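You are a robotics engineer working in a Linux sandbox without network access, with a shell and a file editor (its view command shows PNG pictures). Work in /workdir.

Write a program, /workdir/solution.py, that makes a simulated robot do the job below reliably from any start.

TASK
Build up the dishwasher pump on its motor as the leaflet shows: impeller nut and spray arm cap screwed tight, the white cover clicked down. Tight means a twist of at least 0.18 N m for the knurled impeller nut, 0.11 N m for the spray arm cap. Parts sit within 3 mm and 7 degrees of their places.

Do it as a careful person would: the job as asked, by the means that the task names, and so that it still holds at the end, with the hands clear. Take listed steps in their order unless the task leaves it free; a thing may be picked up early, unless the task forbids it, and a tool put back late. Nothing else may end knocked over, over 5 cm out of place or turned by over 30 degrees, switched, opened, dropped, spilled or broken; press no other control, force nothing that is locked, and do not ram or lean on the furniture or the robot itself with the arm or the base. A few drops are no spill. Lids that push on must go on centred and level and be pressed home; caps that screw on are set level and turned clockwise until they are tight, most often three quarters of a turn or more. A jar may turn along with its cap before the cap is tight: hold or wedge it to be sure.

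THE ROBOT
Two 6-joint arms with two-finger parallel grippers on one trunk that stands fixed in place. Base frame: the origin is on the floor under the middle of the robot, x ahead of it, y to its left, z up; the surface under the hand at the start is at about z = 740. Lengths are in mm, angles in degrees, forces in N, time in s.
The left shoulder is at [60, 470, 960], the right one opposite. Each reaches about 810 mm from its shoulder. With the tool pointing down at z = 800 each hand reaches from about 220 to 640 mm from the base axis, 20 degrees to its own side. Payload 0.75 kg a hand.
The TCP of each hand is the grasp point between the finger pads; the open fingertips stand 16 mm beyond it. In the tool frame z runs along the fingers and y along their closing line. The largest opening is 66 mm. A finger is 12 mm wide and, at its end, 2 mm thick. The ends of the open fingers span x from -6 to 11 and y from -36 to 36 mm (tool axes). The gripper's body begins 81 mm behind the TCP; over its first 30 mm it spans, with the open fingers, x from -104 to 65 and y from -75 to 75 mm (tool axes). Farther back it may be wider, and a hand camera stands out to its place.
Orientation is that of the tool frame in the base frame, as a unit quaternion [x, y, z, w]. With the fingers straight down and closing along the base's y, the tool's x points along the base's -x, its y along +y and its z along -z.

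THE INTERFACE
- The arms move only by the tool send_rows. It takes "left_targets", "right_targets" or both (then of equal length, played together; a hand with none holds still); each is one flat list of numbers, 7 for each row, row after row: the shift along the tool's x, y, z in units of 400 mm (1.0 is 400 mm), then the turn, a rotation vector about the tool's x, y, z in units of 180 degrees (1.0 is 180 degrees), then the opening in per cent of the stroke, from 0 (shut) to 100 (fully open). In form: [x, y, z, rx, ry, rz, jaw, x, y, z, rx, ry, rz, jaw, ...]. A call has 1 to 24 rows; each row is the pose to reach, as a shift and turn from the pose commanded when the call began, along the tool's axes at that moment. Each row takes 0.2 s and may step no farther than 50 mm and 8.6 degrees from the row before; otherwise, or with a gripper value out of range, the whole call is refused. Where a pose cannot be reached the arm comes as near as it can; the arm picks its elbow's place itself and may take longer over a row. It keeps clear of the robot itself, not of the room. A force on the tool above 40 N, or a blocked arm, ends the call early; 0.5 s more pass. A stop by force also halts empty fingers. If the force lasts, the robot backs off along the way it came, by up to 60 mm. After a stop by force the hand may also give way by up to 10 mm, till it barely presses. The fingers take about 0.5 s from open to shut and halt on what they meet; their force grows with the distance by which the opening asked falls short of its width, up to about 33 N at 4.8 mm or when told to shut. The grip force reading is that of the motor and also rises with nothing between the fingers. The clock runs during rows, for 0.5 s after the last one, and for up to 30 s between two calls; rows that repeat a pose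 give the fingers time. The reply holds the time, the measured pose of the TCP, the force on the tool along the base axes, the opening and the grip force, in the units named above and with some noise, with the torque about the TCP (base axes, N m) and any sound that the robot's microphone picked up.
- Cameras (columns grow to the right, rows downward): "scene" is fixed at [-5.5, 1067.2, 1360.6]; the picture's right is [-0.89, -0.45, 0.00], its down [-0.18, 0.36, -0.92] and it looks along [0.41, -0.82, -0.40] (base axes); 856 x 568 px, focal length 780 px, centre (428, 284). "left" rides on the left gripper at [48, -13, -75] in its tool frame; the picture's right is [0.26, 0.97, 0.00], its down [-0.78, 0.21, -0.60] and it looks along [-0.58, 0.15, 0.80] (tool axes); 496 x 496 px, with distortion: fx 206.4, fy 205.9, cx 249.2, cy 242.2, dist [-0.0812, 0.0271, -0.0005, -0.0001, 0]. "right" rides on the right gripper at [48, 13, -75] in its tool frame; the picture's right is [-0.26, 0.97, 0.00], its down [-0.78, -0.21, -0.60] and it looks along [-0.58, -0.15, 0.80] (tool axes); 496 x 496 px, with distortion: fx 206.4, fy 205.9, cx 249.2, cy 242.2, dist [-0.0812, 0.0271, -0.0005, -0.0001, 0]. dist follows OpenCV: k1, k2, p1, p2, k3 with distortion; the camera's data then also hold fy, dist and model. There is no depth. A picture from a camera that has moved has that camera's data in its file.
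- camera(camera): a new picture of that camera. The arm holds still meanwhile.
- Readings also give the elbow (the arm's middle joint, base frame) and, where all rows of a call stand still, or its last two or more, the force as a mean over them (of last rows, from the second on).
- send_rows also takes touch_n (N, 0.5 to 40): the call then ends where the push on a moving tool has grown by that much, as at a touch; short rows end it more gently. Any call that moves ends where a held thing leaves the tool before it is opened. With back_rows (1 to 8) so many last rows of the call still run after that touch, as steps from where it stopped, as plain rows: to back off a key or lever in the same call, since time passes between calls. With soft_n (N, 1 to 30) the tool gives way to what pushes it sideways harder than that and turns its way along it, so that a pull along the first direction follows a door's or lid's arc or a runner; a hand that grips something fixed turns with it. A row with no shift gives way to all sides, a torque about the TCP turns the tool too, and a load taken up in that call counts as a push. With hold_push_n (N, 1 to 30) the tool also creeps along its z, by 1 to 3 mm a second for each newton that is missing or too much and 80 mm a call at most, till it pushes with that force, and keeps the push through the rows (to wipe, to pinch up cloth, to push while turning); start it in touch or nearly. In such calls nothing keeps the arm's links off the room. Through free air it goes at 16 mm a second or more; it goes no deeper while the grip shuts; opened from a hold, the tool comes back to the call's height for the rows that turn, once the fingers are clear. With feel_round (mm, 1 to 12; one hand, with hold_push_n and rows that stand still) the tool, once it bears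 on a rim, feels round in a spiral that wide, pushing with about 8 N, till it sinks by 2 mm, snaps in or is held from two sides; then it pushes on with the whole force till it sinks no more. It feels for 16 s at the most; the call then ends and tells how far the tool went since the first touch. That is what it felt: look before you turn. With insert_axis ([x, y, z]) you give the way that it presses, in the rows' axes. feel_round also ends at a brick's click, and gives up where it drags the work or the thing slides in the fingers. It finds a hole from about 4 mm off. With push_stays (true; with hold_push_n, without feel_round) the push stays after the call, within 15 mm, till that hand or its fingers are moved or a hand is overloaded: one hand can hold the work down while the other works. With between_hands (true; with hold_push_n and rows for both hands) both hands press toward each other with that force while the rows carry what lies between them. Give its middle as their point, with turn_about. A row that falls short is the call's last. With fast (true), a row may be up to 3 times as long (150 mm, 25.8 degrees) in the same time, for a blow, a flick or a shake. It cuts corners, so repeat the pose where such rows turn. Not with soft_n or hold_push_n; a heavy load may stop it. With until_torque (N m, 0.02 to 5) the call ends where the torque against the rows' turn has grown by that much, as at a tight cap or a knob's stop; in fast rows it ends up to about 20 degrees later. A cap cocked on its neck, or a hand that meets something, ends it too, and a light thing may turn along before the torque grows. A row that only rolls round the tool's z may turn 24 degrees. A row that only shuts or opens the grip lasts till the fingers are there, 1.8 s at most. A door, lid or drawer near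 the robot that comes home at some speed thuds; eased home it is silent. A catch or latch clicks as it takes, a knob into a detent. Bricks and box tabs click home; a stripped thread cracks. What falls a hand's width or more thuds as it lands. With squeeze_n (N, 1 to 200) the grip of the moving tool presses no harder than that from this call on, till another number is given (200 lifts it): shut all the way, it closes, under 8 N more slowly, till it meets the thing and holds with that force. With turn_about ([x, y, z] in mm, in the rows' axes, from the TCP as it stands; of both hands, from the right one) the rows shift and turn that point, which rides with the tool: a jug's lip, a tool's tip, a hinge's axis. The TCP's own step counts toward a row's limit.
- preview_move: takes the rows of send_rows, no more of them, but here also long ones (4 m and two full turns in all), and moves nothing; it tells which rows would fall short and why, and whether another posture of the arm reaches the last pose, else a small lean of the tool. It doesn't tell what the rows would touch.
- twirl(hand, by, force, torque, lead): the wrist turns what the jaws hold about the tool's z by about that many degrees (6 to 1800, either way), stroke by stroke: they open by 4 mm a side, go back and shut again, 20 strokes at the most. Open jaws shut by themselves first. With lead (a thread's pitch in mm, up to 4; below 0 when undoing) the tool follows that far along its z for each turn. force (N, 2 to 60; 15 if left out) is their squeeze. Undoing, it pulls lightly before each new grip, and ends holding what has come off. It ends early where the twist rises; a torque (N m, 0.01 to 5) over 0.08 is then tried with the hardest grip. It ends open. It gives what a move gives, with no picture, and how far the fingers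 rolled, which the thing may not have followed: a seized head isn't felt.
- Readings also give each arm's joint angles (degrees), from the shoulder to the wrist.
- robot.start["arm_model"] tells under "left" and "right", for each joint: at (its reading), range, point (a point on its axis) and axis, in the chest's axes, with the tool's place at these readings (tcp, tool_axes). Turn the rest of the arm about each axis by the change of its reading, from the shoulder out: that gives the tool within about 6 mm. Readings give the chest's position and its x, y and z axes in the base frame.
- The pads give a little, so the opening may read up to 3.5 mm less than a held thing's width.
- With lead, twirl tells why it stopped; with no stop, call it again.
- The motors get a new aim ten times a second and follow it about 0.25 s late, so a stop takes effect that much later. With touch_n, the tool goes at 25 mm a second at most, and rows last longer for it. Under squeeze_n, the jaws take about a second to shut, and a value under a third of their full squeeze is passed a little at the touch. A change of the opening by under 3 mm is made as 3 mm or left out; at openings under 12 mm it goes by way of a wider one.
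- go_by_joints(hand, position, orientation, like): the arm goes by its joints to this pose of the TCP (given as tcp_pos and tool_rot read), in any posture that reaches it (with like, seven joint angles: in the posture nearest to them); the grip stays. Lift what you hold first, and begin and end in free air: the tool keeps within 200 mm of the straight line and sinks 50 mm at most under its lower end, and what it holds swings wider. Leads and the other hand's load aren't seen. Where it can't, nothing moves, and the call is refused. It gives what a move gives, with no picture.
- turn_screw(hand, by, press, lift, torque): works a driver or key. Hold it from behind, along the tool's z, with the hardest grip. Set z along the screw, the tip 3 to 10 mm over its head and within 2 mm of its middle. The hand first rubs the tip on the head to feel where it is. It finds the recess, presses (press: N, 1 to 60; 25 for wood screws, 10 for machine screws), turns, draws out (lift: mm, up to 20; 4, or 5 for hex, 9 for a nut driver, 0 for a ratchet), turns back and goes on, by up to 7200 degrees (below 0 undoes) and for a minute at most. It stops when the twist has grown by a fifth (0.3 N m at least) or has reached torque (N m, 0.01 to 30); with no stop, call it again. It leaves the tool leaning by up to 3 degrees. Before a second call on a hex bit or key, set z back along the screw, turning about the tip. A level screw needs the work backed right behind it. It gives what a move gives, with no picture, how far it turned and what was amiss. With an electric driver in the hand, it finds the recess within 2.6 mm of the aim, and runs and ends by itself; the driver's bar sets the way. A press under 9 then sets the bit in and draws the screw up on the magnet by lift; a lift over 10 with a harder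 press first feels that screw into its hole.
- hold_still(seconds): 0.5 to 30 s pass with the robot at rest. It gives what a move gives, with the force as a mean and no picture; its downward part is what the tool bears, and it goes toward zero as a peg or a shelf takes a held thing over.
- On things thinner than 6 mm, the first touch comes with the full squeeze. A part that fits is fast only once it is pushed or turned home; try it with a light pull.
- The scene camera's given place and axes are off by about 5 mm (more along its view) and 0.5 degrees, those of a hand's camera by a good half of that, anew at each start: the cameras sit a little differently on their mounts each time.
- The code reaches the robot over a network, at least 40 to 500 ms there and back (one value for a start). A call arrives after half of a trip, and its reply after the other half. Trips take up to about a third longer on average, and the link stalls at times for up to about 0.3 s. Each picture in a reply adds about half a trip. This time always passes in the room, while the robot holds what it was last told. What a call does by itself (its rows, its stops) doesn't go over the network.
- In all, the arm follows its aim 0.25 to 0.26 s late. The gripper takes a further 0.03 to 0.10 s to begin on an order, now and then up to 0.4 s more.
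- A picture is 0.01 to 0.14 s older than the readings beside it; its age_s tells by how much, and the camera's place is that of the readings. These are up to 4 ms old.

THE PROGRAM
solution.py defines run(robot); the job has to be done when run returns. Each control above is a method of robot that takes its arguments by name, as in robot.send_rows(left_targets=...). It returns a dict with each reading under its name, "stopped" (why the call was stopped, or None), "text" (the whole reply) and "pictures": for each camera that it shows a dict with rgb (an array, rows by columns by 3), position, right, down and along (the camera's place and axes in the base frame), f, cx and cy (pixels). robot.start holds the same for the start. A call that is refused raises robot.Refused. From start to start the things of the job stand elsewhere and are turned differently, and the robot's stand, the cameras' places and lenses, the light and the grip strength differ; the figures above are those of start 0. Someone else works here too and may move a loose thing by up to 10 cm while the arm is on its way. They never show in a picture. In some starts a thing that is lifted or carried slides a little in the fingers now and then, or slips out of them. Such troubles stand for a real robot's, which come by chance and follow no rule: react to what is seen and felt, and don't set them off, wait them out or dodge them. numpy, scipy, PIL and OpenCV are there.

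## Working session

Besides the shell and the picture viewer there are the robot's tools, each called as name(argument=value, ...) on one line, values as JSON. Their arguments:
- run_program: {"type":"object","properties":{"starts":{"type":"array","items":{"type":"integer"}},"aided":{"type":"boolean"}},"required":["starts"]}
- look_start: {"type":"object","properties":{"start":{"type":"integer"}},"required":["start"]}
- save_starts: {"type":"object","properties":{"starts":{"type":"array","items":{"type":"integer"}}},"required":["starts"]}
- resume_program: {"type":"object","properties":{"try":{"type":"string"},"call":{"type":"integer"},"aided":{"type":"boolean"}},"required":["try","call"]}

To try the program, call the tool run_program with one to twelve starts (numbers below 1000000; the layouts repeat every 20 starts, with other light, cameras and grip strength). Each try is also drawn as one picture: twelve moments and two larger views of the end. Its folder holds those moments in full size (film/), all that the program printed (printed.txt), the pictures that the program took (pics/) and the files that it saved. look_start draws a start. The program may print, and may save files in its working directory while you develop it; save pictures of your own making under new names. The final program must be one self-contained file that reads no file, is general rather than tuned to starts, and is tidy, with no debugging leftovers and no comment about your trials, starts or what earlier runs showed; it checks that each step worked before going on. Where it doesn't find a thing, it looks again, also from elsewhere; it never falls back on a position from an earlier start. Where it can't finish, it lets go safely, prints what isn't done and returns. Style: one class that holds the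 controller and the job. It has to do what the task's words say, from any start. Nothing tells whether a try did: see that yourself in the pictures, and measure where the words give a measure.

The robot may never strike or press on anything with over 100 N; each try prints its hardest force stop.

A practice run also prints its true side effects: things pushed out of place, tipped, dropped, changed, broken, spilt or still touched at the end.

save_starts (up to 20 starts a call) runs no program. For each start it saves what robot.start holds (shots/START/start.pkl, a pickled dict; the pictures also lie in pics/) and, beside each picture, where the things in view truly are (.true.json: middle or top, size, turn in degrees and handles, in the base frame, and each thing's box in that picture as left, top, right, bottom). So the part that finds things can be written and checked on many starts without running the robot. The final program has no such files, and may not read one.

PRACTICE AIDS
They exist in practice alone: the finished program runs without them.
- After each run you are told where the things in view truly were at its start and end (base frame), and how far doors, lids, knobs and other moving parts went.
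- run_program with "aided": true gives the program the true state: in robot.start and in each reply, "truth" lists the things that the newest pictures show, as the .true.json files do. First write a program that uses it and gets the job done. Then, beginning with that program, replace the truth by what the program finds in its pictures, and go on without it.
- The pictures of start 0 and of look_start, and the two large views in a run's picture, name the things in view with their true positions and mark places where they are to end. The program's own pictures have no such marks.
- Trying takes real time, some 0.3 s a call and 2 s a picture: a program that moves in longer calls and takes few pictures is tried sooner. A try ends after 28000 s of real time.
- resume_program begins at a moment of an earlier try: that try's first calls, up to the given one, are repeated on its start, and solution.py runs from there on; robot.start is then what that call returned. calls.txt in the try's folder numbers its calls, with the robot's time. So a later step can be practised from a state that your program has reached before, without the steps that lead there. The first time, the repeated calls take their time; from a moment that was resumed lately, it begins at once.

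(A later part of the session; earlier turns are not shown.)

```bash
cd /workdir; cat src/a_head.py src/d_motion.py; cat dev/mk.sh; cat dev/harness.py
```

```text
"""Builds up the dishwasher pump on its motor.

Every part is round, so it is found and measured by fitting its circles to the
edges in the hand cameras' pictures.  One Kalman filter holds the poses of the
parts together with the errors of both arms, so each picture also calibrates
the arm that took it.  Lengths are in mm, angles in degrees, forces in N.
"""
import itertools
import re
from types import SimpleNamespace as Record

import cv2
import numpy as np
from scipy.spatial.transform import Rotation

UP = np.array([0., 0., 1.])
HANDS = ('left', 'right')

# The arms.
SIDE = {'left': 1, 'right': -1}
SHOULDER = {hand: np.array([60., 470. * SIDE[hand], 960.]) for hand in HANDS}
LINKS = np.array([[0, 0, 0], [59.5, 0, 300], [0, 0, 300], [0, 0, 0], [0, 0, 199.75], [0, 0, 0]])
JOINT_AXES = (2, 1, 1, 2, 1, 2)
REACH = 588                     # shoulder to wrist, with the elbow still a little bent
# How far a command must lead each joint to move it backward and forward against friction.
LEAD = np.array([[-.17, -.3, -.88, -.17, -.22, -.15], [.17, .55, .1, .17, .2, .15]])
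LEAD_PER_MM = np.outer([-.00467, -.00172], np.eye(6)[1])        # grows with the wrist's reach
LEAST_STEP = np.array([.04, .08, .1, .1, .1, .2])               # a joint rests through smaller ones
LEARNING = np.array([.2, .5, .2, .15, .15, .1])                 # how fast the leads adapt
# Spread of an arm's errors: joint zeros, shift and tilt of its base, play at the tool.
ARM_SPREAD = np.array([1, 1, 1, 3.5, 2, 2.7, 4.5, 4, 3, .5, .5, .2, .2, .2, .6, .6, .6])

# One finger in the tool frame with the jaws shut: its sharp edges and its bulk.
FINGER_EDGES = (((-1, .01, 15.3), (4, -.09, 16.1), 5),
                ((-19.13, 4.93, -34), (-2.39, .27, 13), 30),
                ((8.95, 4.35, 12), (13.57, 13.37, -10), 25))
FINGER_HULLS = (((8, 0, 16.8), (8, 2.4, 16.8), (-1.7, 0, 15.1), (-1.7, 2.4, 15.1),
                 (-23, 6, -45), (-23, 45, -45), (17, 5, -27), (17.3, 20.5, -27)),
                tuple((x, y, z) for y in (5.5, 45) for x, z in (
                    (17, -25), (27, -30), (32, -40), (28, -52), (-22, -45), (-30, -70), (10, -70))))
BODY = np.array([(x, y, -81) for x in np.linspace(-104, 65, 15) for y in np.linspace(-75, 75, 13)])
STROKE = 66.
FINGER_TINT = np.array([1.06, 1, .92])  # their colour in a light in which the grey parts look grey

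TABLE, TRAY, RIM = 740., 744., 752.     # heights of the table, a tray's floor and its rim
TRAY_SPAN = np.array([158., 163.])      # from a tray's middle to that of its rim
OUTLINE_ERROR = .115            # pixels by which a measured outline is off as a whole
SEEN = .28                      # least fit of an outline at which a thing counts as seen
CLEARLY_SEEN = .35              # the same, where it is not known to be

# The things, measured from the middle of their foot.
#   tubes    solid rings (inner radius, outer radius, bottom, top)
#   circles  sharp edges (radius, height); a negative radius is the edge of a hollow
#   walls    upright outlines (radius, bottom, top)
#   face     a circle on a plain upper face, and the colour there
SHAPES = {
    'motor': Record(
        tubes=((0, 62, 0, 42), (0, 69.8, 42, 46.5), (67, 69.8, 46.5, 56), (34.2, 37.7, 46.5, 70.2),
               (0, 5, 46.5, 111), (0, 3.8, 111, 123)),
        circles=((69.8, 56), (-67, 56), (37.7, 70.2), (-34.2, 70.2), (3.8, 123)),
        walls=(), face=(52, 46.5), colour='black'),
    'seal': Record(
        tubes=((5.45, 14, 1.2, 8.6),), circles=((14, 9), (14.1, 1.2), (-5.45, 8.5)),
        walls=((14.1, 1, 9),), face=(9.7, 9), colour='black'),
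    'green impeller': Record(
        tubes=((5.3, 28.8, 0, 2), (5.3, 9.3, 2, 28.7)),
        circles=((29, 2.2), (9.4, 28.7), (-5.2, 28.8)),
        walls=(), face=(20, 3), colour='green'),
    'plate': Record(
        tubes=((10.7, 46, 0, 3), (38, 40.5, 3, 8.6), (10.7, 16.7, 3, 12.4)),
        circles=((46, 3.2), (-38, 8.7), (16.7, 12.3), (-10.7, 12.7)),
        walls=(), face=(28, 3), colour='pale'),
    'washer': Record(
        tubes=((5.6, 10.6, .8, 7.7),), circles=((10.6, 8), (10.9, .8), (-6, 7.8)),
        walls=((10.7, 1, 8),), face=(8.3, 8), colour='yellow'),
    'blue impeller': Record(
        tubes=((5.3, 30, 0, 1.5), (5.3, 9.3, 1.5, 20)),
        circles=((30.1, 1.5), (9.3, 20), (-5.25, 20)),
        walls=(), face=(20, 3), colour='blue'),
    'nut': Record(
        tubes=((4.3, 12.5, .7, 11.4),), circles=((12.5, 12), (12.7, .7), (-4.25, 11.3)),
        walls=((12.5, 1, 12),), face=(8.5, 12), colour='pale'),
    'filter': Record(
        tubes=((61.5, 65.3, 0, 45),), circles=((65.3, 45), (-61.5, 45), (65.3, 0), (-61.5, 0)),
        walls=(), face=(63.3, 45), colour='pale'),
    'cover': Record(
        tubes=((0, 46.2, 0, 50), (0, 44.9, 50, 55), (8.5, 12, 55, 101.2)),
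        circles=((44.9, 55), (46.3, 0), (12, 101.6), (-8.5, 101)),
        walls=((46.2, 0, 50), (12.2, 64, 100)), face=(32, 56), colour='pale'),
    'ring': Record(
        tubes=((13.3, 19.9, 1.2, 7.7),), circles=((19.8, 8), (20.1, 1.3), (-13.3, 7.5), (-13.2, 1.2)),
        walls=((20, 1, 8),), face=(16.6, 8), colour='red'),
    'spray arm': Record(
        tubes=((13.3, 24.7, .9, 17.2),), circles=((24.7, 17.8), (-13.2, 17), (-13.3, .9)),
        walls=(), face=(19, 18), colour='pale'),
    'cap': Record(
        tubes=((0, 19.6, 2, 15), (0, 16.9, 15, 22)), circles=((16.9, 22), (19.7, 2)),
        walls=((19.7, 2, 15),), face=(13.5, 22), colour='black'),
}
SHAPES['lower ring'] = SHAPES['upper ring'] = SHAPES.pop('ring')
BLADE_EDGE = np.linspace((32, 17, 13), (140, 11, 13), 28)       # of the spray arm
ASIDE = {'filter': 63.3}        # how far from its axis a part is gripped, if not across it
SLANT = 40                      # lean at which the fingers get at a part that lies by the motor
BLADE_HEADING = 15              # set down like this, the blades stay clear of both trays

# The parts in the leaflet's order.
#   width, grip   how wide the part is between the pads, and the fingertips' height over its foot
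#   onto, mouth   what it goes over, and the height at which it begins to
#   let_go, seat  heights of its foot when the fingers open, and when it is in place
PARTS = {name: Record(**dict(zip(('hand', 'width', 'grip', 'squeeze', 'onto', 'mouth', 'let_go', 'seat'), row)))
         for name, *row in (
             ('seal', 'left', 28, 1, 10, 'motor', 123, 62, 46),
             ('green impeller', 'left', 19, 17, 20, 'motor', 123, 60, 55),
             ('plate', 'left', 33.5, 5, 20, 'motor', 84, 73, 70),
             ('washer', 'left', 22, .5, 20, 'motor', 123, 88, 84),
             ('blue impeller', 'left', 18.5, 13, 20, 'motor', 123, 96, 92),
             ('nut', 'left', 25.5, 2, 20, 'motor', 123, 118.5, 112),
             ('filter', 'left', 3.8, 29, 20, 'motor', 56, 47.5, 46),
             ('cover', 'right', 25, 62, 30, 'motor', 86, 77.5, 74),
             ('lower ring', 'right', 40, .5, 20, 'cover', 176, 137, 133),
             ('spray arm', 'right', 50, 4, 25, 'cover', 176, 144, 141),
             ('upper ring', 'right', 40, .5, 20, 'cover', 176, 162, 159),
             ('cap', 'right', 39.5, 4, 20, 'cover', 177, 173.5, 167))}
# How a threaded part is run down and how it is tightened: the squeezes that take hold of it, the twist
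# (N m) that ends a stroke, and how far from the tool's axis toward the middle of the pads it is taken.
# The cap is taken softly, as a side force pulls the cover off its catch.
THREADS = {'nut': (((200,), .21, 0), ((200,), .21, 2)),
           'cap': (((3,), .07, 0), ((6, 200), .16, 0))}

# The corners of the part of the table on which the motor and each hand's parts can be.
REGIONS = {'motor': ((230, -230), (730, 230)), 'left': ((200, -180), (780, 560)), 'right': ((200, -600), (780, 180))}
# Where each hand looks from (x, y to its own side, z, lean), first and when something is missing.
SURVEY = ((380, 140, 960, 0), (540, 130, 980, 15), (560, 380, 980, 0), (380, 400, 960, 0))
SEARCH = ((300, 250, 980, 0), (470, 260, 960, 0), (580, 250, 960, 15), (420, 30, 990, 15),
          (480, 480, 960, 0))
PARK = (300, 420, 1000, 20)
ATTEMPTS = 7                    # for each part


class Trouble(Exception):
    """A step did not go as it should; lost names a thing whose place is now in doubt."""

    def __init__(self, message, lost=None):
        super().__init__(message)
        self.lost = lost


def radius_of(name):
    return max(tube[1] for tube in SHAPES[name].tubes)


def top_of(name):
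    return max(tube[3] for tube in SHAPES[name].tubes)


def turn(vector):
    """Rotation matrix of a rotation vector."""
    return cv2.Rodrigues(np.radians(np.asarray(vector, float)))[0]


def turn_of(matrix):
    """Rotation vector of a rotation matrix."""
    return Rotation.from_matrix(matrix).as_rotvec(degrees=True)


def pointing(heading, lean):
    """Tool axes with the fingers down, their tips leaning out along the heading."""
    return turn([0, 0, heading]) @ turn([0, 180 - lean, 0])


def bearing(hand, place):
    """Heading from a hand's shoulder to a place."""
    away = place - SHOULDER[hand]
    return np.degrees(np.arctan2(away[1], away[0]))


def stretch(hand, place, axes):
    """Distance from shoulder to wrist with the tool at this pose."""
    return np.linalg.norm(place - axes @ LINKS[4] - SHOULDER[hand])


def least_lean(hand, place, heading=None):
    """How far the tool has to lean to reach a place."""
    heading = bearing(hand, place) if heading is None else heading
    return next((lean for lean in range(60) if stretch(hand, place, pointing(heading, lean)) <= REACH), 60)


def within_reach(name, place):
    """Whether a thing could be gripped at this place on the table."""
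    hands = [PARTS[name].hand] if name in PARTS else HANDS
    return any(least_lean(hand, np.r_[place, TABLE + 60]) <= 45 for hand in hands)


def unit(vectors):
    return vectors / (np.linalg.norm(vectors, axis=-1, keepdims=True) + 1e-12)


def circle(radius, height, count):
    angle = np.arange(count) * 2 * np.pi / count
    return np.c_[radius * np.cos(angle), radius * np.sin(angle), np.full(count, height)]


def sample(image, pixels, mode=cv2.INTER_LINEAR):
    """The image at a two-dimensional array of pixel positions."""
    return cv2.remap(image, pixels.astype(np.float32), None, mode)


def edge_field(image):
    """Each pixel's edge direction, as its doubled angle, fading to zero off an edge."""
    gx = cv2.Sobel(image, cv2.CV_32F, 1, 0, scale=1 / 8)
    gy = cv2.Sobel(image, cv2.CV_32F, 0, 1, scale=1 / 8)
    power = (gx * gx + gy * gy).mean(2)
    field = np.dstack([(gx * gx - gy * gy).mean(2), 2 * (gx * gy).mean(2)])
    return field / (cv2.dilate(power, np.ones((3, 3), np.uint8)) + 2.5)[..., None]


def doubled(normals):
    return np.stack([normals[..., 0] ** 2 - normals[..., 1] ** 2,
                     2 * normals[..., 0] * normals[..., 1]], -1)


def square_grid(half):
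    return np.dstack(np.meshgrid(*[np.arange(-half, half + 1.)] * 2))


def correlate(field, normals, weights):
    """How well the edges around each pixel agree with a pattern of weighted normals."""
    kernel = doubled(normals) * weights[..., None]
    return sum(cv2.filter2D(field[..., k], -1, kernel[..., k], borderType=cv2.BORDER_CONSTANT) for k in (0, 1))


def blocked(points, eye, tubes, margin):
    """Whether the tubes, shrunk by the margin, stand between each point and the eye."""
    ray = eye - points
    rise = np.where(np.abs(ray[:, 2]) < 1e-6, 1e-6, ray[:, 2])
    a = (ray[:, :2] ** 2).sum(1) + 1e-12
    b = (points[:, :2] * ray[:, :2]).sum(1)
    c = (points[:, :2] ** 2).sum(1)
    hit = np.zeros(len(points), bool)
    for inner, outer, bottom, top in tubes:
        ends = np.sort(np.clip((np.array([[bottom + margin], [top - margin]]) - points[:, 2]) / rise,
                               0, 1), 0)
        along = np.vstack([ends, np.clip(-b / a, *ends)])
        radius = np.sqrt(np.maximum(a * along ** 2 + 2 * b * along + c, 0))
        hit |= ((ends[1] > ends[0]) & (radius[2] < outer - margin)
                & (radius[:2].max(0) > (inner + margin if inner else -1)))
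    return hit


def behind_blades(points, eye):
    """Whether the spray arm's blades stand between each point and the eye."""
    share = (BLADE_EDGE[0, 2] - points[:, 2]) / (eye[2] - points[:, 2] + 1e-9)
    out, aside, _ = np.abs(points + share[:, None] * (eye - points)).T
    return (share > 0) & (share < 1) & (out > 16) & (out < 150) & (aside < 22 - out / 18)


    # ------------------------------------------------------------------ moving

    def call(self, control, **arguments):
        """Runs one control of the robot and takes in its readings.  Gives the reason for a stop."""
        try:
            self.reply = getattr(self.robot, control)(**arguments)
        except self.robot.Refused as refusal:
            raise Trouble(f'a move was refused: {refusal}') from refusal
        self.listen(self.reply)
        for hand, arm in self.arms.items():
            arm.joints = self.joints(hand, *self.reading(hand))
        return self.reply['stopped']

    def listen(self, reply):
        """The cover snaps as it goes home, and pops as it comes off."""
        for sound in re.findall(r'snap|pop', reply['text'].partition('heard')[2]):
            self.clicked = sound == 'snap'

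    def drive(self, hand, joints, touching=False):
        """Takes an arm to these angles, leading each joint by its friction.

        What the joints miss by in free air corrects the leads.
        """
        arm, sign = self.arms[hand], -SIDE[hand]
        place, axes, _ = self.chain(hand, joints)
        reach = np.hypot(*(place - axes @ LINKS[4] - SHOULDER[hand])[:2])
        backward, forward = LEAD + LEAD_PER_MM * reach + arm.trim
        way = np.clip((joints - arm.joints) / LEAST_STEP, -1, 1)
        aim = joints + (forward + backward) / 2 + way * (forward - backward) / 2
        place, axes, _ = self.chain(hand, aim)
        stopped = self.call('go_by_joints', hand=hand, position=place.tolist(),
                            orientation=Rotation.from_matrix(axes).as_quat().tolist(),
                            like=np.insert(aim * [sign, 1, 1, sign, 1, sign], 2, 0).tolist())
        if stopped:
            raise Trouble(stopped)
        if not touching:
            miss = np.clip(joints - arm.joints, -.5, .5) * [way == -1, way == 1]
            arm.trim = np.clip(arm.trim + LEARNING * miss, -.8, .8)

    def relax(self, hand):
        """Lets an arm rest where it has got to, pressing on nothing."""
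        self.drive(hand, self.arms[hand].joints)

    def move(self, hand, place, axes, step=120, touching=False):
        """Takes the tool along a straight line to a pose, drawn in wherever that is out of reach."""
        start, frame = self.tool(hand)
        swing = turn_of(frame.T @ axes)
        count = int(max(np.linalg.norm(place - start) / step, np.linalg.norm(swing) / 30)) + 1
        for share in np.arange(1, count + 1) / count:
            goal = start + share * (place - start), frame @ turn(share * swing)
            while stretch(hand, *goal) > REACH + 9:
                goal[0][:2] += unit(SHOULDER[hand][:2] - goal[0][:2]) / 2
            self.drive(hand, self.solve(self.tool, hand, *goal, self.arms[hand].joints, calm=.06), touching)

    def settle(self, hand, place, axes):
        """Moves to a pose close by, several times if friction keeps the tool from getting there."""
        for _ in range(5):
            self.move(hand, place, axes, touching=True)
            if (np.abs(self.tool(hand)[0] - place) < (.7, .7, 1.5)).all():
                break

    def send(self, hand, rolls, **options):
        """Sends rows that only roll the tool and work its jaws.  Gives the reason for a stop."""
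        rows = [float(x) for roll in rolls for x in (0, 0, 0, 0, 0, roll / 180, self.arms[hand].jaw)]
        return self.call('send_rows', **{hand + '_targets': rows}, **options)

    def set_jaws(self, hand, gap, **options):
        jaw = float(np.clip(100 * gap / STROKE, 0, 100))
        if jaw != self.arms[hand].jaw or options:
            self.relax(hand)
            self.arms[hand].jaw = jaw
            self.send(hand, [0, 0], **options)

    def gap(self, hand):
        return self.reply[hand + '_finger_gap']

    @staticmethod
    def nearest_hand(place):
        return min(HANDS, key=lambda hand: np.linalg.norm(place - SHOULDER[hand]))

    def held(self, hand):
        return next((name for name, support in self.support.items() if support == hand), None)

    def safe_height(self, hand):
        """Height at which the tool, with what it holds, passes over everything."""
        held = self.held(hand)
        hang = max(18, self.tool(hand)[0][2] - self.foot(held)[2] if held else 0)
        tops = [self.foot(name)[2] + top_of(name) for name in self.support if name != held]
        tops += [TABLE + top_of('motor')] + [TABLE + PARTS[name].seat + top_of(name) for name in self.done]
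        return max(tops) + hang + 24

    def above(self, hand, place, axes):
        """A pose raised to a safe height."""
        return np.r_[place[:2], max(place[2], self.safe_height(hand))], axes

    def rise(self, hand):
        if self.tool(hand)[0][2] < self.safe_height(hand) - 5:
            self.move(hand, *self.above(hand, *self.tool(hand)), step=50)

    def travel(self, hand, place, axes, step=120):
        """Goes up, across and down to a pose; an empty hand opens wide on the way."""
        self.rise(hand)
        if not self.held(hand):
            self.set_jaws(hand, STROKE)
        if place[2] < self.safe_height(hand) - 5:
            self.move(hand, *self.above(hand, place, axes))
        self.move(hand, place, axes, step=step)

    def station(self, hand, x, y, z, lean):
        place = np.array([x, y * SIDE[hand], z], float)
        self.travel(hand, place, pointing(bearing(hand, place), lean))

    def take_turn(self, hand):
        """Parks the other hand, if it is not parked yet."""
        other = HANDS[hand == 'left']
        if np.linalg.norm(self.tool(other)[0] - np.multiply(PARK[:3], [1, SIDE[other], 1])) > 60:
            self.station(other, *PARK)

    # ------------------------------------------------------------------ looking

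    def picture(self, hand):
        reply = self.robot.camera(camera=hand)
        self.listen(reply)
        return self.view_of(hand, reply['pictures'][hand])

    def doubt(self, name, slack):
        """Allows that a thing has shifted by about so many mm, in the ways that it can."""
        ways = {'table': (1, 1, 0, 0, 0), 'motor': (.15, .15, 1, .7, .7)}.get(self.support[name], (.8, .3, 1, .5, 2))
        self.loosen(name, slack * np.array(ways))

    def check(self, view, name, slack):
        """Makes sure that a picture shows a thing near its believed place, likely within so many mm."""
        marks = [self.landmark(name)]
        if name == 'motor' and 'cover' in self.on_motor():
            marks.append('cover')       # the spray arm may hide the filter
        for spread in sorted({slack, 4}):
            self.doubt(name, spread)
            fits = self.measure(view)
            if max(fits.get(mark, 0) for mark in marks) >= SEEN:
                return
        raise Trouble(f'the {name} is not where it was', name)

    def survey(self):
        """Looks over the table with both hands and finds the motor and the parts."""
        for hand in reversed(HANDS):
            views = []
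            self.take_turn(hand)
            for station in SURVEY:
                self.station(hand, *station)
                views.append(self.picture(hand))
            self.station(hand, *PARK)
            self.calibrate_mount(views)
            names = [name for name in SHAPES
                     if name not in self.support and (name == 'motor' or PARTS[name].hand == hand)]
            for name in sorted(names, key=lambda n: (SHAPES[n].colour in ('pale', 'black'), -radius_of(n))):
                self.find(name, views)
            for view in views:
                self.measure(view)
            self.trays[hand] = self.find_tray(views)
            for name in names:
                if name in PARTS and name in self.support and self.beyond_rim(self.foot(name)) > 0:
                    self.find(name, views)      # once more, at the height of the table
        self.spots.update({name: self.foot(name) for name in PARTS if self.support.get(name) == 'table'})

    def search_table(self, name, near):
        """Looks for a thing on the table from more and more places.  Gives whether it is found."""
        hand = self.nearest_hand(near) if name == 'motor' else PARTS[name].hand
        x, y = near[0], near[1] * SIDE[hand]
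        lean = least_lean(hand, np.r_[near[:2], 980])
        stations = sorted(SURVEY + SEARCH, key=lambda station: np.hypot(station[0] - x, station[1] - y))
        self.take_turn(hand)
        views = []
        for station in [(x, y, 980, lean)] * (lean < 35) + stations:
            self.station(hand, *station)
            views.append(self.picture(hand))
            self.measure(views[-1])
            if self.find(name, views[-3:]) or name in PARTS and self.find(name, views[-1:], leaning=True):
                return True
        return False

    def search_stack(self, name):
        """Looks for a part at any height on the shaft or tower.  Gives whether it is found."""
        part, hand = PARTS[name], PARTS[name].hand
        place = np.r_[self.foot('motor')[:2], max(TABLE + part.mouth + top_of(name) + 35, self.safe_height(hand))]
        self.take_turn(hand)
        self.travel(hand, place, pointing(bearing(hand, place), least_lean(hand, place)))
        view = self.picture(hand)
        self.check(view, 'motor', 4)

        def fit(height):
            self.set_on_motor(name, height)
            return self.fit_of(view, name)

        seated = fit(part.seat)
        self.set_on_motor(name, max(np.arange(part.seat, part.mouth + 6), key=fit))
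        best = self.follow(view, name)
        if best < CLEARLY_SEEN or not self.colour_fits(view, name):
            del self.support[name]
        elif seated > .6 * best:
            self.set_on_motor(name, part.seat)
        return name in self.support

    def search(self, name):
        """Finds a thing whose place is in doubt."""
        near = self.foot(name) if name in self.support else self.spots.get(name, np.array([450, 0, TABLE]))
        if name == 'motor':
            found = self.search_table(name, near)
        else:
            self.support.pop(name, None)
            at_motor = np.hypot(*(near - self.foot('motor'))[:2]) < 100
            found = at_motor and self.search_stack(name) or self.search_table(name, near) or self.search_stack(name)
        if not found:
            raise Trouble(f'the {name} is nowhere to be seen', name)#!/bin/bash
# mk.sh final|stub : writes solution.py
cd /workdir
if [ "$1" = final ]; then cat src/*.py > solution.py; else cp dev/stub.py solution.py; fi
python3 -m py_compile solution.py && wc -l solution.py
"practice harness: logs, compares with the truth where there is one"
import sys, pickle, traceback, time; sys.path[:0]=['/workdir/dev']
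import numpy as np, build
from build import TN
from rec import Rec
np.set_printoptions(precision=1,suppress=True,linewidth=200)
J=build.load()
class B(J.PumpBuilder):
    out=None; verbose=False
    def say(s,*a): print(f"[{len(s.robot.log)-1}]",*a,file=s.out,flush=True)
    def truth(s,name):
        T=[t for t in (s.robot.log[-1][2].get('truth') or []) if t['name']==TN[name]]
        if not T: return None
        return min(T,key=lambda t:np.linalg.norm(np.r_[t['centre'][:2],t['foot_top_z'][0]]-s.foot(name)))
    def show(s,name,hand='left'):
        if name not in s.support: return name+' lost'
        p,R=s.pose(name); m=s.foot('motor') if 'motor' in s.support else np.zeros(3); t=s.truth(name); tm=s.truth('motor') if 'motor' in s.support else None
        if name=='motor': m=np.zeros(3); tm=dict(centre=[0,0])
        o="%.1f %.1f %.1f t%.1f"%(*(p-m)[:2],p[2]-740,np.degrees(np.arccos(R[2,2])))
        if t and tm: o+=f" ({t['centre'][0]-tm['centre'][0]:.0f} {t['centre'][1]-tm['centre'][1]:.0f} {t['foot_top_z'][0]-740:.0f} t{t['tilt']})"
        return o
    def picture(s,hand):
        s.flush(); v=super().picture(hand); v.call=len(s.robot.log)-1; s.pending=v; return v
    def flush(s):
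        v=s.pending; s.pending=None
        if v is None or not s.cur or s.cur not in s.support: return
        f=lambda n:('%.2f'%s.fit_of(v,n))[1:] if n in s.support else '-'
        s.say(' ',s.show(s.cur),f(s.cur),'m'+f(s.landmark('motor')),'g%.1f'%s.gap(v.hand),'Fz%.0f'%s.reply[v.hand+'_contact_force'][2],*s.notes); s.notes=[]
        s.snaps[v.call]=(s.state.copy(),dict(s.support),dict(s.attitude),v.hand,v.joints,v.gap,s.cur)
    def follow(s,view,name):
        p=s.foot(name); f0=s.fit_of(view,name); f=super().follow(view,name)
        if (p!=s.foot(name)).any(): s.notes.append(f'SHIFT{s.foot(name)-p}{f0:.2f}>{f:.2f}')
        return f
    def call(s,control,**k):
        s.flush(); r=super().call(control,**k); h=[l for l in s.reply['text'].splitlines() if 'heard' in l or 'short' in l or 'reach' in l]
        if r or h: s.say('  STOP',(r or '')[:110],h)
        s.states[len(s.robot.log)-1]=s.dump()
        if s.verbose and s.cur:
            hd=k.get('hand') or ('left' if 'left_targets' in k else 'right'); t=s.truth(s.cur); s.say('      ',control[:4],s.reply[hd+'_tcp_pos'],s.reply[hd+'_contact_force'],s.reply[hd+'_wrist_torque'],s.gap(hd),t and (t['centre'],t['foot_top_z'],t['tilt'],t['yaw']))
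        return r
    def send(s,hand,rolls,**k):
        q=s.arms[hand].joints[5]; r=super().send(hand,rolls,**k)
        if 'until_torque' in k: s.say('   stroke',round(s.arms[hand].joints[5]-q),'T',s.reply[hand+'_wrist_torque'],'F',s.reply[hand+'_contact_force'],s.tool(hand)[0]-s.foot('motor'),'gap',s.gap(hand),'off %.1f'%s.arms[hand].off_axis,'yaw',(s.truth(s.cur) or {}).get('yaw'))
        elif k: s.say('   shut',s.gap(hand),'tool miss',s.tool(hand)[0]-s.goal,'F',s.reply[hand+'_contact_force'])
        return r
    def move(s,hand,place,axes,**k):
        s.goal=place; super().move(hand,place,axes,**k); s.misses.append((len(s.robot.log)-1,hand,k,(s.tool(hand)[0]-place)@J.turn([0,0,J.bearing(hand,place)]),s.arms[hand].trim.copy(),J.stretch(hand,place,axes)))
    def dump(s):
        d={k:v for k,v in s.__dict__.items() if k not in('robot','reply','out','snaps','states','last_view','arms','misses','pending','notes')}
        d['arms']={h:{k:(None if k=='last_view' else v) for k,v in vars(a).items()} for h,a in s.arms.items()}
        return pickle.dumps(d)
    def restore(s,run,call):
        d=pickle.loads(pickle.load(open(f'/workdir/runs/{run}/dbg.pkl','rb'))['states'][call]); d['arms']={h:J.Record(**{'off_axis':.5,**a}) for h,a in d['arms'].items()}; s.__dict__.update(d)
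def traced(name):
    def f(s,*a,**k):
        s.flush()
        if name=='lower': s.notes.append(f'->{a[1]:.0f}')
        elif name in('bring_motor','best_stand') or name=='click_down' and s.clicked: pass
        elif name=='close_on': s.say(name,a[0],'head %.0f lean %.0f'%(a[4],a[5]))
        elif name not in('cover_offset','let_go','insert','fit','recover'): s.say(name,*[x if not isinstance(x,float) else round(x,1) for x in a if isinstance(x,(str,int,float))])
        if name in('pick','screw'): s.cur=a[0]
        if name in('centre_cover','click_down'): s.cur='cover'
        if name=='search' or name=='close_on' and s.cur!='cover': s.cur=a[name=='close_on']
        try: r=getattr(J.PumpBuilder,name)(s,*a,**k)
        except J.Trouble as e:
            if not hasattr(e,'said'): e.said=1; s.flush(); s.say('TROUBLE',e); print(len(s.robot.log)-1,end=' ')
            raise
        s.flush()
        if name=='roll': s.say('   q6',s.arms[a[0]].joints[5].round(),s.reply[a[0]+'_wrist_torque'],s.reply[a[0]+'_contact_force'],s.tool(a[0])[0]-s.foot('motor'),s.show(s.cur))
        if name=='best_stand' and np.linalg.norm(r-s.foot('motor'))>8: s.say('drag',s.foot('motor'),'->',r)
        if name in('centre_cover','press_cover'): s.say('   cover',s.show('cover'))
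        if name=='search': s.say('found',s.show(a[0]))
        if name=='pick' and a[0]=='spray arm': s.say('blade',s.blade)
        return r
    setattr(B,name,f)
for n in 'survey search close_on pick let_go best_stand bring_motor insert lower check_seat press_cover click_down centre_cover screw roll put_back recover fit'.split():
    if hasattr(J.PumpBuilder,n): traced(n)
def make(robot,call=None):
    r=Rec(robot)
    if call is None: b=B(r)
    else: r.log=[('-',{},{})]*call+r.log; b=B.__new__(B); b.robot=r; b.reply=r.start
    b.out=open('trace.txt','w'); b.cur=None; b.snaps={}; b.pending=None; b.notes=[]; b.misses=[]; b.states={}; return b
def finish(b):
    b.flush(); b.robot.save(); pickle.dump(dict(snaps=b.snaps,misses=b.misses,states=b.states,mounts={h:a.mount for h,a in b.arms.items()}),open('dbg.pkl','wb')); print('calls',len(b.robot.log),'clock',b.reply['clock'],'cpu',round(time.process_time()))
def run(robot,job=None,call=None):
    b=make(robot,call)
    try: (job or B.run)(b)
    except J.Trouble: pass
    except Exception: print(traceback.format_exc()[-900:])
    finally: finish(b)

def resume(robot,run_,call,prepare=None,attempts=3,done=(),state=None):
    "goes on with the job from the belief that an earlier try had after that call"
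    def job(b):
        b.restore(run_,state or call); skip=list(b.done)+list(done); b.done=[]; J.ATTEMPTS=attempts; b.states[call]=b.dump()
        sv=B.survey; B.survey=lambda s:setattr(B,'survey',sv); real=B.complete; B.complete=lambda s,n: s.done.append(n) if n in skip else real(s,n)
        if prepare: prepare(b)
        b.run()
    run(robot,job,call)
```

```bash
cd /workdir; cat src/c_vision.py
```

```text
    # ------------------------------------------------------------------ pictures

    def view_of(self, hand, picture):
        """Prepares a hand camera's picture; its camera data are the arm's newest reading."""
        arm = self.arms[hand]
        place, axes = self.lens_reading(picture)
        axes = axes @ arm.given_mount[1].T
        place = place - axes @ arm.given_mount[0]
        arm.joints = self.joints(hand, place, axes)
        image = cv2.GaussianBlur((picture['rgb'] * arm.gains).astype(np.float32), (0, 0), .7)
        view = Record(hand=hand, joints=arm.joints, image=image, field=edge_field(image),
                      gap=self.reply[hand + '_finger_gap'],
                      matrix=np.array([[picture['f'], 0, picture['cx']],
                                       [0, picture.get('fy', picture['f']), picture['cy']], [0, 0, 1]]),
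                      dist=np.array(picture.get('dist', np.zeros(5)), float))
        view.clear = self.clear_of_fingers(view)
        return view

    @staticmethod
    def colour_gains(view):
        """Gains that take out a camera's colour cast, as the fingers show it, and brighten a dark picture."""
        inside = cv2.erode(1 - view.clear, np.ones((25, 25), np.uint8), borderValue=0)
        inside[int(.8 * len(inside)):] = 0
        fingers = view.image[inside > 0]
        cast = fingers[fingers.sum(1) < np.percentile(fingers.sum(1), 70)].mean(0) / FINGER_TINT
        return cast.mean() / cast * max(1, 140 / np.median(view.image[view.clear > 0]))

    def lens(self, view, state=None):
        place, axes = self.tool(view.hand, view.joints, state)
        offset, frame = self.arms[view.hand].mount
        return place + axes @ offset, axes @ frame

    @staticmethod
    def project(view, points):
        """Pixels of points given in the camera's frame."""
        k1, k2, p1, p2, _ = view.dist
        depth = np.maximum(points[..., 2], .3 * np.hypot(points[..., 0], points[..., 1]) + 1e-6)
        x, y = points[..., 0] / depth, points[..., 1] / depth
        square = x * x + y * y
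        gain = 1 + k1 * square + k2 * square ** 2
        bent = np.stack([x * gain + 2 * p1 * x * y + p2 * (square + 2 * x * x),
                         y * gain + 2 * p2 * x * y + p1 * (square + 2 * y * y)], -1)
        return bent * view.matrix.diagonal()[:2] + view.matrix[:2, 2]

    def trace(self, view, points, tangents):
        """Edge points in the picture: their pixels and normals, and how they move (in all, and
        along the normals) per mm of shift and degree of turn about the camera's axes."""
        pixels = self.project(view, points)
        shift = np.stack([self.project(view, points + step) - pixels for step in np.eye(3) * .01], -1) * 100
        along = unit(np.einsum('nij,nj->ni', shift, tangents))
        normals = np.c_[-along[:, 1], along[:, 0]]
        motion = np.dstack([shift, np.radians(np.cross(points[:, None], shift))])
        return Record(pixels=pixels, normals=normals, motion=motion,
                      slope=np.einsum('ni,nij->nj', normals, motion))

    def clear_of_fingers(self, view):
        """Mask of the pixels that the gripper leaves free."""
        offset, frame = self.arms[view.hand].mount
        mask = np.ones(view.image.shape[:2], np.uint8)
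        share = np.linspace(0, 1, 12)[:, None, None, None]
        for side, hull in itertools.product((-1, 1), FINGER_HULLS):
            corners = ((np.array(hull) + [0, view.gap / 2, 0]) * [1, side, 1] - offset) @ frame
            points = (corners[:, None] * share + corners * (1 - share)).reshape(-1, 3)
            points = points[points[:, 2] > .45 * np.hypot(points[:, 0], points[:, 1])]
            if len(points) > 2:
                outline = cv2.convexHull(self.project(view, points).round().astype(np.int32))
                cv2.fillConvexPoly(mask, outline, 0)
        mask[int(.87 * len(mask)):] = 0
        return cv2.erode(mask, np.ones((7, 7), np.uint8), borderValue=0)

    @staticmethod
    def find_edges(view, drawn, window, falling=False):
        """Distance along each normal to the nearest clear edge, and a weight for it."""
        pixels, normals = drawn.pixels, drawn.normals
        steps = np.arange(-window - 1, window + 1.1, .5)
        line = pixels[:, None] + steps[:, None] * normals[:, None]
        across = np.c_[-normals[:, 1], normals[:, 0]][:, None]
        profile = sum(sample(view.image, line + k * across, cv2.INTER_CUBIC) for k in (-1, 0, 1)) / 3
        change = profile[:, 2:] - profile[:, :-2]
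        strength = -change.mean(2) if falling else np.sqrt((change ** 2).mean(2))
        before, here, after = strength[:, :-2], strength[:, 1:-1], strength[:, 2:]
        steps = steps[2:-2]
        peaks = np.where((here >= before) & (here > after) & (here > 1.5), here, 0)
        best = np.argmax(np.sqrt(peaks) * np.exp(-(steps / window) ** 2), 1)
        before, here, after, peak = (a[np.arange(len(best)), best] for a in (before, here, after, peaks))
        offset = steps[best] + .25 * np.clip((before - after) / (before - 2 * here + after - 1e-6), -1, 1)
        return offset, np.minimum(peak / 8, 1) / (1 + (offset / (.35 * window)) ** 2)

    def calibrate_mount(self, views):
        """Finds how a camera sits on its hand from the outlines of the open fingers."""
        arm = self.arms[views[0].hand]
        offset, frame = arm.given_mount

        def outline(view, offset, frame):
            points, tangents = [], []
            for side, (start, end, count) in itertools.product((-1, 1), FINGER_EDGES):
                line = (np.linspace(start, end, count) + [0, view.gap / 2, 0]) * [1, side, 1]
                points.append(line)
                tangents.append(np.gradient(line, axis=0) * side)
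            return (np.vstack(points) - offset) @ frame, np.vstack(tangents) @ frame

        shifts = np.array(list(itertools.product(*(np.arange(-n, n + .1, .8) for n in (10, 8, 14)))))
        points, tangents = outline(views[0], offset, frame)
        normals = self.trace(views[0], points, tangents).normals
        pixels = self.project(views[0], points + shifts[:, None])
        grey = np.mean([np.log(view.image.mean(2) + 30) for view in views], 0)
        contrast = np.clip(sample(grey, pixels - 2 * normals) - sample(grey, pixels + 2 * normals), -.2, .6)
        error = np.r_[shifts[np.argmax(contrast.mean(1) - (shifts ** 2).sum(1) / 2000)], 0, 0, 0]
        prior = np.diag(1 / np.square([3, 3, 3, .3, .3, .3]))
        for window in (4, 3, 2, 1.5, 1.5, None):
            axes = frame @ turn(-error[3:])
            arm.mount = (offset - axes @ error[:3], axes)
            if window:
                info, pull = prior.copy(), -prior @ error
                for view in views:
                    drawn = self.trace(view, *outline(view, *arm.mount))
                    miss, weight = self.find_edges(view, drawn, window, falling=True)
                    info += 3 * drawn.slope.T @ (drawn.slope * weight[:, None])
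                    pull += 3 * drawn.slope.T @ (miss * weight)
                error = error + np.linalg.solve(info, pull)
        for view in views:
            view.clear = self.clear_of_fingers(view)

    # ------------------------------------------------------------------ measuring

    def outline(self, view, name):
        """The edge points of a thing that the camera should see, in the thing's frame."""
        shape = SHAPES[name]
        lens_place, lens_axes = self.lens(view)
        place, axes = self.pose(name)
        eye = (lens_place - place) @ axes
        points, tangents = [], []
        for radius, height in shape.circles:
            size = abs(radius) * view.matrix[0, 0] / np.linalg.norm(eye - height * UP)
            ring = circle(abs(radius), height, int(np.clip(2.5 * size, 16, 140)))
            points.append(ring)
            tangents.append(np.cross(UP, ring) / radius)
        aside = np.hypot(*eye[:2])
        for (radius, bottom, top), side in itertools.product(shape.walls, (-1, 1)):
            count = int(.4 * (top - bottom) * view.matrix[0, 0] * aside / np.sum((eye - top * UP) ** 2))
            if aside > 1.2 * radius and count:
                angle = np.arctan2(eye[1], eye[0]) + side * np.arccos(radius / aside)
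                heights = bottom + (top - bottom) * (np.arange(count) + .5) / count
                points.append(radius * np.array([np.cos(angle), np.sin(angle), 0]) + heights[:, None] * UP)
                tangents.append(np.tile(side * UP, (count, 1)))
        points, tangents = np.vstack(points), np.vstack(tangents)
        facing = ~blocked(points, eye, shape.tubes, .25)
        points, tangents = points[facing], tangents[facing]
        world = place + points @ axes.T
        seen = sample(view.clear, self.project(view, (world - lens_place) @ lens_axes)[None],
                      cv2.INTER_NEAREST)[0] > 0
        for other in self.support:
            if other != name and seen.any():
                origin, frame = self.pose(other)
                sight = (world - origin) @ frame, (lens_place - origin) @ frame
                seen &= ~blocked(*sight, SHAPES[other].tubes, .2)
                if other == 'spray arm':
                    seen &= ~behind_blades(*sight)
        return Record(points=points[seen], tangents=tangents[seen], share=seen.mean())

    def draw(self, view, name, outline):
        (lens_place, lens_axes), (place, axes) = self.lens(view), self.pose(name)
        frame = lens_axes.T @ axes
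        return self.trace(view, outline.points @ frame.T + (place - lens_place) @ lens_axes,
                          outline.tangents @ frame.T)

    @staticmethod
    def agreement(view, pixels, normals):
        """How well the picture's edges run along each outline, from 0 to 1."""
        return (sample(view.field, pixels) * doubled(normals)).sum(2).mean(1)

    def match(self, view, drawn, cov, limit):
        """The likely change of pose that best lays an outline on the picture's edges, and its fit.

        The search covers the three ways in which the outline is least certain, up to limit pixels.
        """
        few = slice(None, None, len(drawn.pixels) // 120 + 1)
        motion = drawn.motion[few]
        root = np.linalg.cholesky(cov + 1e-6 * np.eye(6))
        _, sizes, ways = np.linalg.svd(motion.reshape(-1, 6) @ root / np.sqrt(len(motion)), False)
        spans = np.minimum(2.7 * sizes[:3] + [1, 1, 0], limit)
        pace = max(.6, np.cbrt(np.prod(np.maximum(spans, 1)) / 2000))
        grid = np.stack(np.meshgrid(*(pace * np.arange(-n, n + 1) for n in spans // pace)), -1).reshape(-1, 3)
        far = ((grid / spans) ** 2).sum(1)
        changes = (grid[far <= 1] / sizes[:3]) @ ways[:3] @ root.T
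        fits = self.agreement(view, drawn.pixels[few] + np.tensordot(changes, motion, (1, 2)), drawn.normals[few])
        best = np.argmax(fits - .05 * far[far <= 1])
        return changes[best], fits[best]

    def sensitivity(self, view, name):
        """How a thing shifts and turns in the camera's frame with each entry of the state."""
        def relative(state):
            (lens_place, lens_axes), (place, axes) = self.lens(view, state), self.pose(name, state)
            return (place - lens_place) @ lens_axes, lens_axes.T @ axes

        support = self.support[name]
        keys = {name} if support == view.hand else {name, view.hand, support} - {'table'}
        place, axes = relative(self.state)
        slope = np.zeros((6, len(self.state)))
        for index in np.concatenate([self.slot[key] for key in keys]):
            state = self.state.copy()
            state[index] += .01
            moved, turned = relative(state)
            spin = turned @ axes.T
            spin = (spin - spin.T)[[2, 0, 1], [1, 2, 0]] / 2
            slope[:, index] = 100 * np.r_[moved - place - np.cross(spin, place), np.degrees(spin)]
        return slope

    def measure(self, view, names=None, search=24, least=SEEN, trust=1):
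        """Corrects the belief by a picture of these things, or of all that are not in a hand.

        Gives the fit of each one that should be in view.
        """
        arm = self.arms[view.hand]
        if arm.last_view is not view:
            moved = 99 if arm.last_view is None else np.abs(view.joints - arm.last_view.joints).max()
            keep = .9 * np.exp(-moved / 25)
            play = self.slot[view.hand][11:]
            self.state[play] *= keep
            self.cov[play, :] *= keep
            self.cov[:, play] *= keep
            self.cov[play, play] += (1 - keep ** 2) * ARM_SPREAD[11:] ** 2
            arm.last_view = view
        fits, used = {}, {}
        for name in names or [name for name in self.support if self.support[name] not in HANDS]:
            if np.linalg.norm(self.foot(name) - self.lens(view)[0]) > 480:
                continue
            outline = self.outline(view, name)
            if len(outline.points) < (16 if outline.share > .25 else 40):
                continue
            drawn = self.draw(view, name, outline)
            outline.slope = self.sensitivity(view, name)
            change, fits[name] = self.match(view, drawn, outline.slope @ self.cov @ outline.slope.T, search)
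            if fits[name] > least:
                outline.miss = drawn.slope @ change
                used[name] = outline
        start, cov, prior = self.state, self.cov, np.linalg.inv(self.cov)
        info = prior
        for window in (None, 3, 2, 1.5, 1.5) if used else ():
            info, pull = prior.copy(), prior @ (start - self.state)
            for name, outline in used.items():
                drawn = self.draw(view, name, outline)
                if window:
                    miss, weight = self.find_edges(view, drawn, window)
                else:
                    miss, weight = outline.miss, np.full(len(outline.miss), .5)
                weight = trust * weight / len(weight) / OUTLINE_ERROR ** 2
                # Blur makes a thing look a little larger or smaller; that swelling is solved away.
                slope = np.c_[drawn.slope, np.ones(len(miss)), miss]
                sums = slope.T @ (slope * weight[:, None])
                sums -= np.outer(sums[6], sums[6]) / (sums[6, 6] + 1 / .25 ** 2)
                info += outline.slope.T @ sums[:6, :6] @ outline.slope
                pull += outline.slope.T @ sums[:6, 7]
            self.state = self.state + np.linalg.solve(info, pull)
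        self.cov = np.linalg.inv(info)
        joint = {name: self.fit_of(view, name, outline) for name, outline in used.items()}
        if len(used) > 1 and any(joint[name] < fits[name] - .2 for name in used):
            # The matches disagree, so each thing is sought where the clearer ones put it.
            self.state, self.cov = start, cov
            for name in sorted(used, key=lambda name: -(fits[name] - SEEN) * np.sqrt(len(used[name].points))):
                joint.update(self.measure(view, [name], search, least, trust))
        return {**fits, **joint}

    def fit_of(self, view, name, outline=None):
        """How well a picture shows a thing just where it is believed to be."""
        outline = outline or self.outline(view, name)
        if len(outline.points) < 16:
            return 0
        drawn = self.draw(view, name, outline)
        return self.agreement(view, drawn.pixels[None], drawn.normals)[0]

    def follow(self, view, name):
        """Measures a part anew where the picture shows that it has shifted.  Gives its fit."""
        fit = self.fit_of(view, name)
        for slack in (1, 4):
            kept = self.state.copy(), self.cov.copy()
            self.doubt(name, slack)
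            better = self.measure(view, [name]).get(name, 0)
            if better > max(fit + .1, SEEN):
                fit = better
            else:
                self.state, self.cov = kept
        return fit

    # ------------------------------------------------------------------ finding

    def colour_fits(self, view, name):
        """Whether the picture has a thing's colour where the thing is believed to be."""
        shape, place = SHAPES[name], self.foot(name)
        lens_place, lens_axes = self.lens(view)
        colours = []
        for ring in (shape.face, (1.3 * radius_of(name) + 8, 0)):
            pixels = self.project(view, (place + circle(*ring, 32) - lens_place) @ lens_axes)[None]
            free = sample(view.clear, pixels, cv2.INTER_NEAREST) > 0
            if not free.any():
                return False
            colours.append(np.median(sample(view.image, pixels)[free], 0) + 1)
        (red, green, blue), light = colours[0], colours[0].sum() / colours[1].sum()
        grey = colours[0].max() < 1.28 * colours[0].min()
        if self.support[name] == 'motor' and name not in ('filter', 'cap') and shape.colour in ('black', 'pale'):
            return grey                 # there it is no darker or lighter than what lies around it
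        return {'black': grey and light < .78,
                'pale': grey and light > .95,
                'green': green > 1.1 * max(red, blue),
                'blue': blue > 1.45 * red and blue > 1.2 * green,
                'yellow': blue < .85 * green and .95 * green < red < 1.33 * green and light > .7,
                'red': red > 1.27 * max(green, blue)}[shape.colour]

    def from_above(self, view, low, high, height, cell):
        """The edges that a picture shows in a level rectangle with these corners."""
        lens_place, lens_axes = self.lens(view)
        plane = lens_axes.T @ np.c_[[cell, 0, 0], [0, cell, 0], np.r_[low, height] - lens_place]
        maps = cv2.initUndistortRectifyMap(view.matrix, view.dist, np.linalg.inv(plane), np.eye(3),
                                           tuple(((high - low) / cell).astype(int)), cv2.CV_32FC1)
        field = edge_field(cv2.remap(view.image, *maps, cv2.INTER_LINEAR))
        return field * cv2.remap(view.clear, *maps, cv2.INTER_NEAREST)[..., None]

    def candidates(self, view, name):
        """Places on the table where the picture shows circles like the thing's."""
        low, high = np.array(REGIONS[PARTS[name].hand if name in PARTS else name])
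        mark = self.landmark(name)
        shape, cell, margin = SHAPES[mark], 1.25, radius_of(name) + 5
        ground = TRAY if name != 'motor' else TABLE if mark == name else TABLE + PARTS[mark].seat
        votes = 0
        for height in {height for _, height in shape.circles}:
            field = self.from_above(view, low - margin, high + margin, ground + height, cell)
            for radius in (abs(r) / cell for r, z in shape.circles if z == height):
                grid = square_grid(int(radius) + 2)
                band = np.exp(-(np.linalg.norm(grid, axis=2) - radius) ** 2)
                votes = votes + correlate(field, unit(grid), band / band.sum() * np.sqrt(radius))
        peaks = np.argwhere((votes == cv2.dilate(votes, np.ones((9, 9), np.uint8))) & (votes > 0))
        peaks = peaks[np.argsort(-votes[tuple(peaks.T)])]
        places = low - margin + cell * peaks[:40, ::-1]
        return places[((places > low) & (places < high)).all(1)][:15]

    def find_tray(self, views):
        """Middle and axes of the tray whose rim a hand's pictures show best."""
        low, high = np.array(REGIONS[views[0].hand])
        cell = 2.5
        field = sum(self.from_above(view, low - 30, high + 30, RIM - 2, cell) for view in views)
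        grid = cell * square_grid(int(np.linalg.norm(TRAY_SPAN) / cell) + 4)

        def fit(heading):
            axes = turn([0, 0, heading])[:2, :2]
            beyond = np.abs(grid @ axes) - TRAY_SPAN
            votes = correlate(field, axes.T[beyond.argmax(2)], np.exp(-(beyond.max(2) / 5) ** 2))
            _, score, _, peak = cv2.minMaxLoc(votes)
            return score, low - 30 + cell * np.array(peak), axes

        return max(map(fit, np.arange(-90, 90, 1.5)), key=lambda result: result[0])[1:]

    def fit_leaning(self, view, name):
        """Measures a part that may lean on a rim or on another part.  Gives its fit."""
        (x, y, _), state, cov, results = self.foot(name), self.state, self.cov, []
        for tilt in circle(12, 0, 6)[:, :2]:
            self.state, self.cov = state.copy(), cov.copy()
            self.forget(name, [x, y, TRAY + .15 * radius_of(name), *tilt], [4, 4, 3, 5, 5])
            results.append((self.measure(view, [name], search=8, least=.2).get(name, 0), self.state, self.cov))
        fit, self.state, self.cov = max(results, key=lambda result: result[0])
        return fit

    def score(self, view, name, place, leaning):
        """How clearly a picture shows a thing at this place on the table; it counts above zero."""
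        kept, mark, fit = (self.state.copy(), self.cov.copy(), dict(self.support)), self.landmark(name), 0
        self.lay(name, place, 40)
        outline = self.outline(view, mark)
        share = outline.share * (1 if mark == name else 2)      # the stack hides half of its landmark
        if len(outline.points) >= 12 and share > .5 and self.colour_fits(view, mark):
            if leaning:
                fit = self.fit_leaning(view, name) - .1         # with more freedom, more things fit
            else:
                fit = self.match(view, self.draw(view, mark, outline), np.diag([1, 1, 1, 0, 0, 0]), 2)[1]
        self.state, self.cov, self.support = kept
        return (fit - SEEN) * share

    def find(self, name, views, leaning=False):
        """Searches the pictures for a thing that stands free of the known ones.

        It is measured only loosely, since one thing alone would mislead the arm's calibration.
        """
        taken = [(self.foot(other)[:2], .8 * (radius_of(other) + radius_of(name)))
                 for other in self.support if other != name and self.support[other] == 'table']
        sightings = [Record(view=view, place=place, score=self.score(view, name, place, leaning))
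                     for view in views for place in self.candidates(view, name)
                     if within_reach(name, place) and all(np.linalg.norm(place - at) > least for at, least in taken)]
        sightings = [sighting for sighting in sightings if sighting.score > 0]
        for sighting in sightings:
            near = [s for s in sightings if np.linalg.norm(s.place - sighting.place) < 30]
            sighting.backing = 2 * sighting.score + sum(
                max([s.score for s in near if s.view is view], default=0) for view in views)
        best = max(sightings, key=lambda sighting: sighting.backing, default=None)
        if best is None or best.score < .2:
            return False
        self.lay(name, best.place, 40)
        if leaning:
            self.fit_leaning(best.view, name)
        else:
            self.measure(best.view, [self.landmark(name)], search=3, trust=.07)
        for view in views:
            if view is not best.view:
                self.measure(view, [self.landmark(name)], search=45, least=SEEN + .15, trust=.07)
        if name == 'spray arm':
            self.find_blades(views)
        return True

    def find_blades(self, views):
        """Finds the direction in which the spray arm lies."""
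        points = np.vstack([BLADE_EDGE * [x, y, 1] for x in (-1, 1) for y in (-1, 1)])
        hub, lenses = self.foot('spray arm'), [self.lens(view) for view in views]

        def fit(heading):
            axes, total = turn([0, 0, heading]), 0
            for view, (lens_place, lens_axes) in zip(views, lenses):
                drawn = self.trace(view, (hub + points @ axes.T - lens_place) @ lens_axes,
                                   np.tile(axes[:, 0] @ lens_axes, (len(points), 1)))
                free = sample(view.clear, drawn.pixels[None], cv2.INTER_NEAREST)[0]
                total += self.agreement(view, drawn.pixels[None], drawn.normals * free[:, None])[0]
            return total

        self.blade = max(bearing(views[0].hand, hub) + np.arange(-90, 90, .5), key=fit)
```

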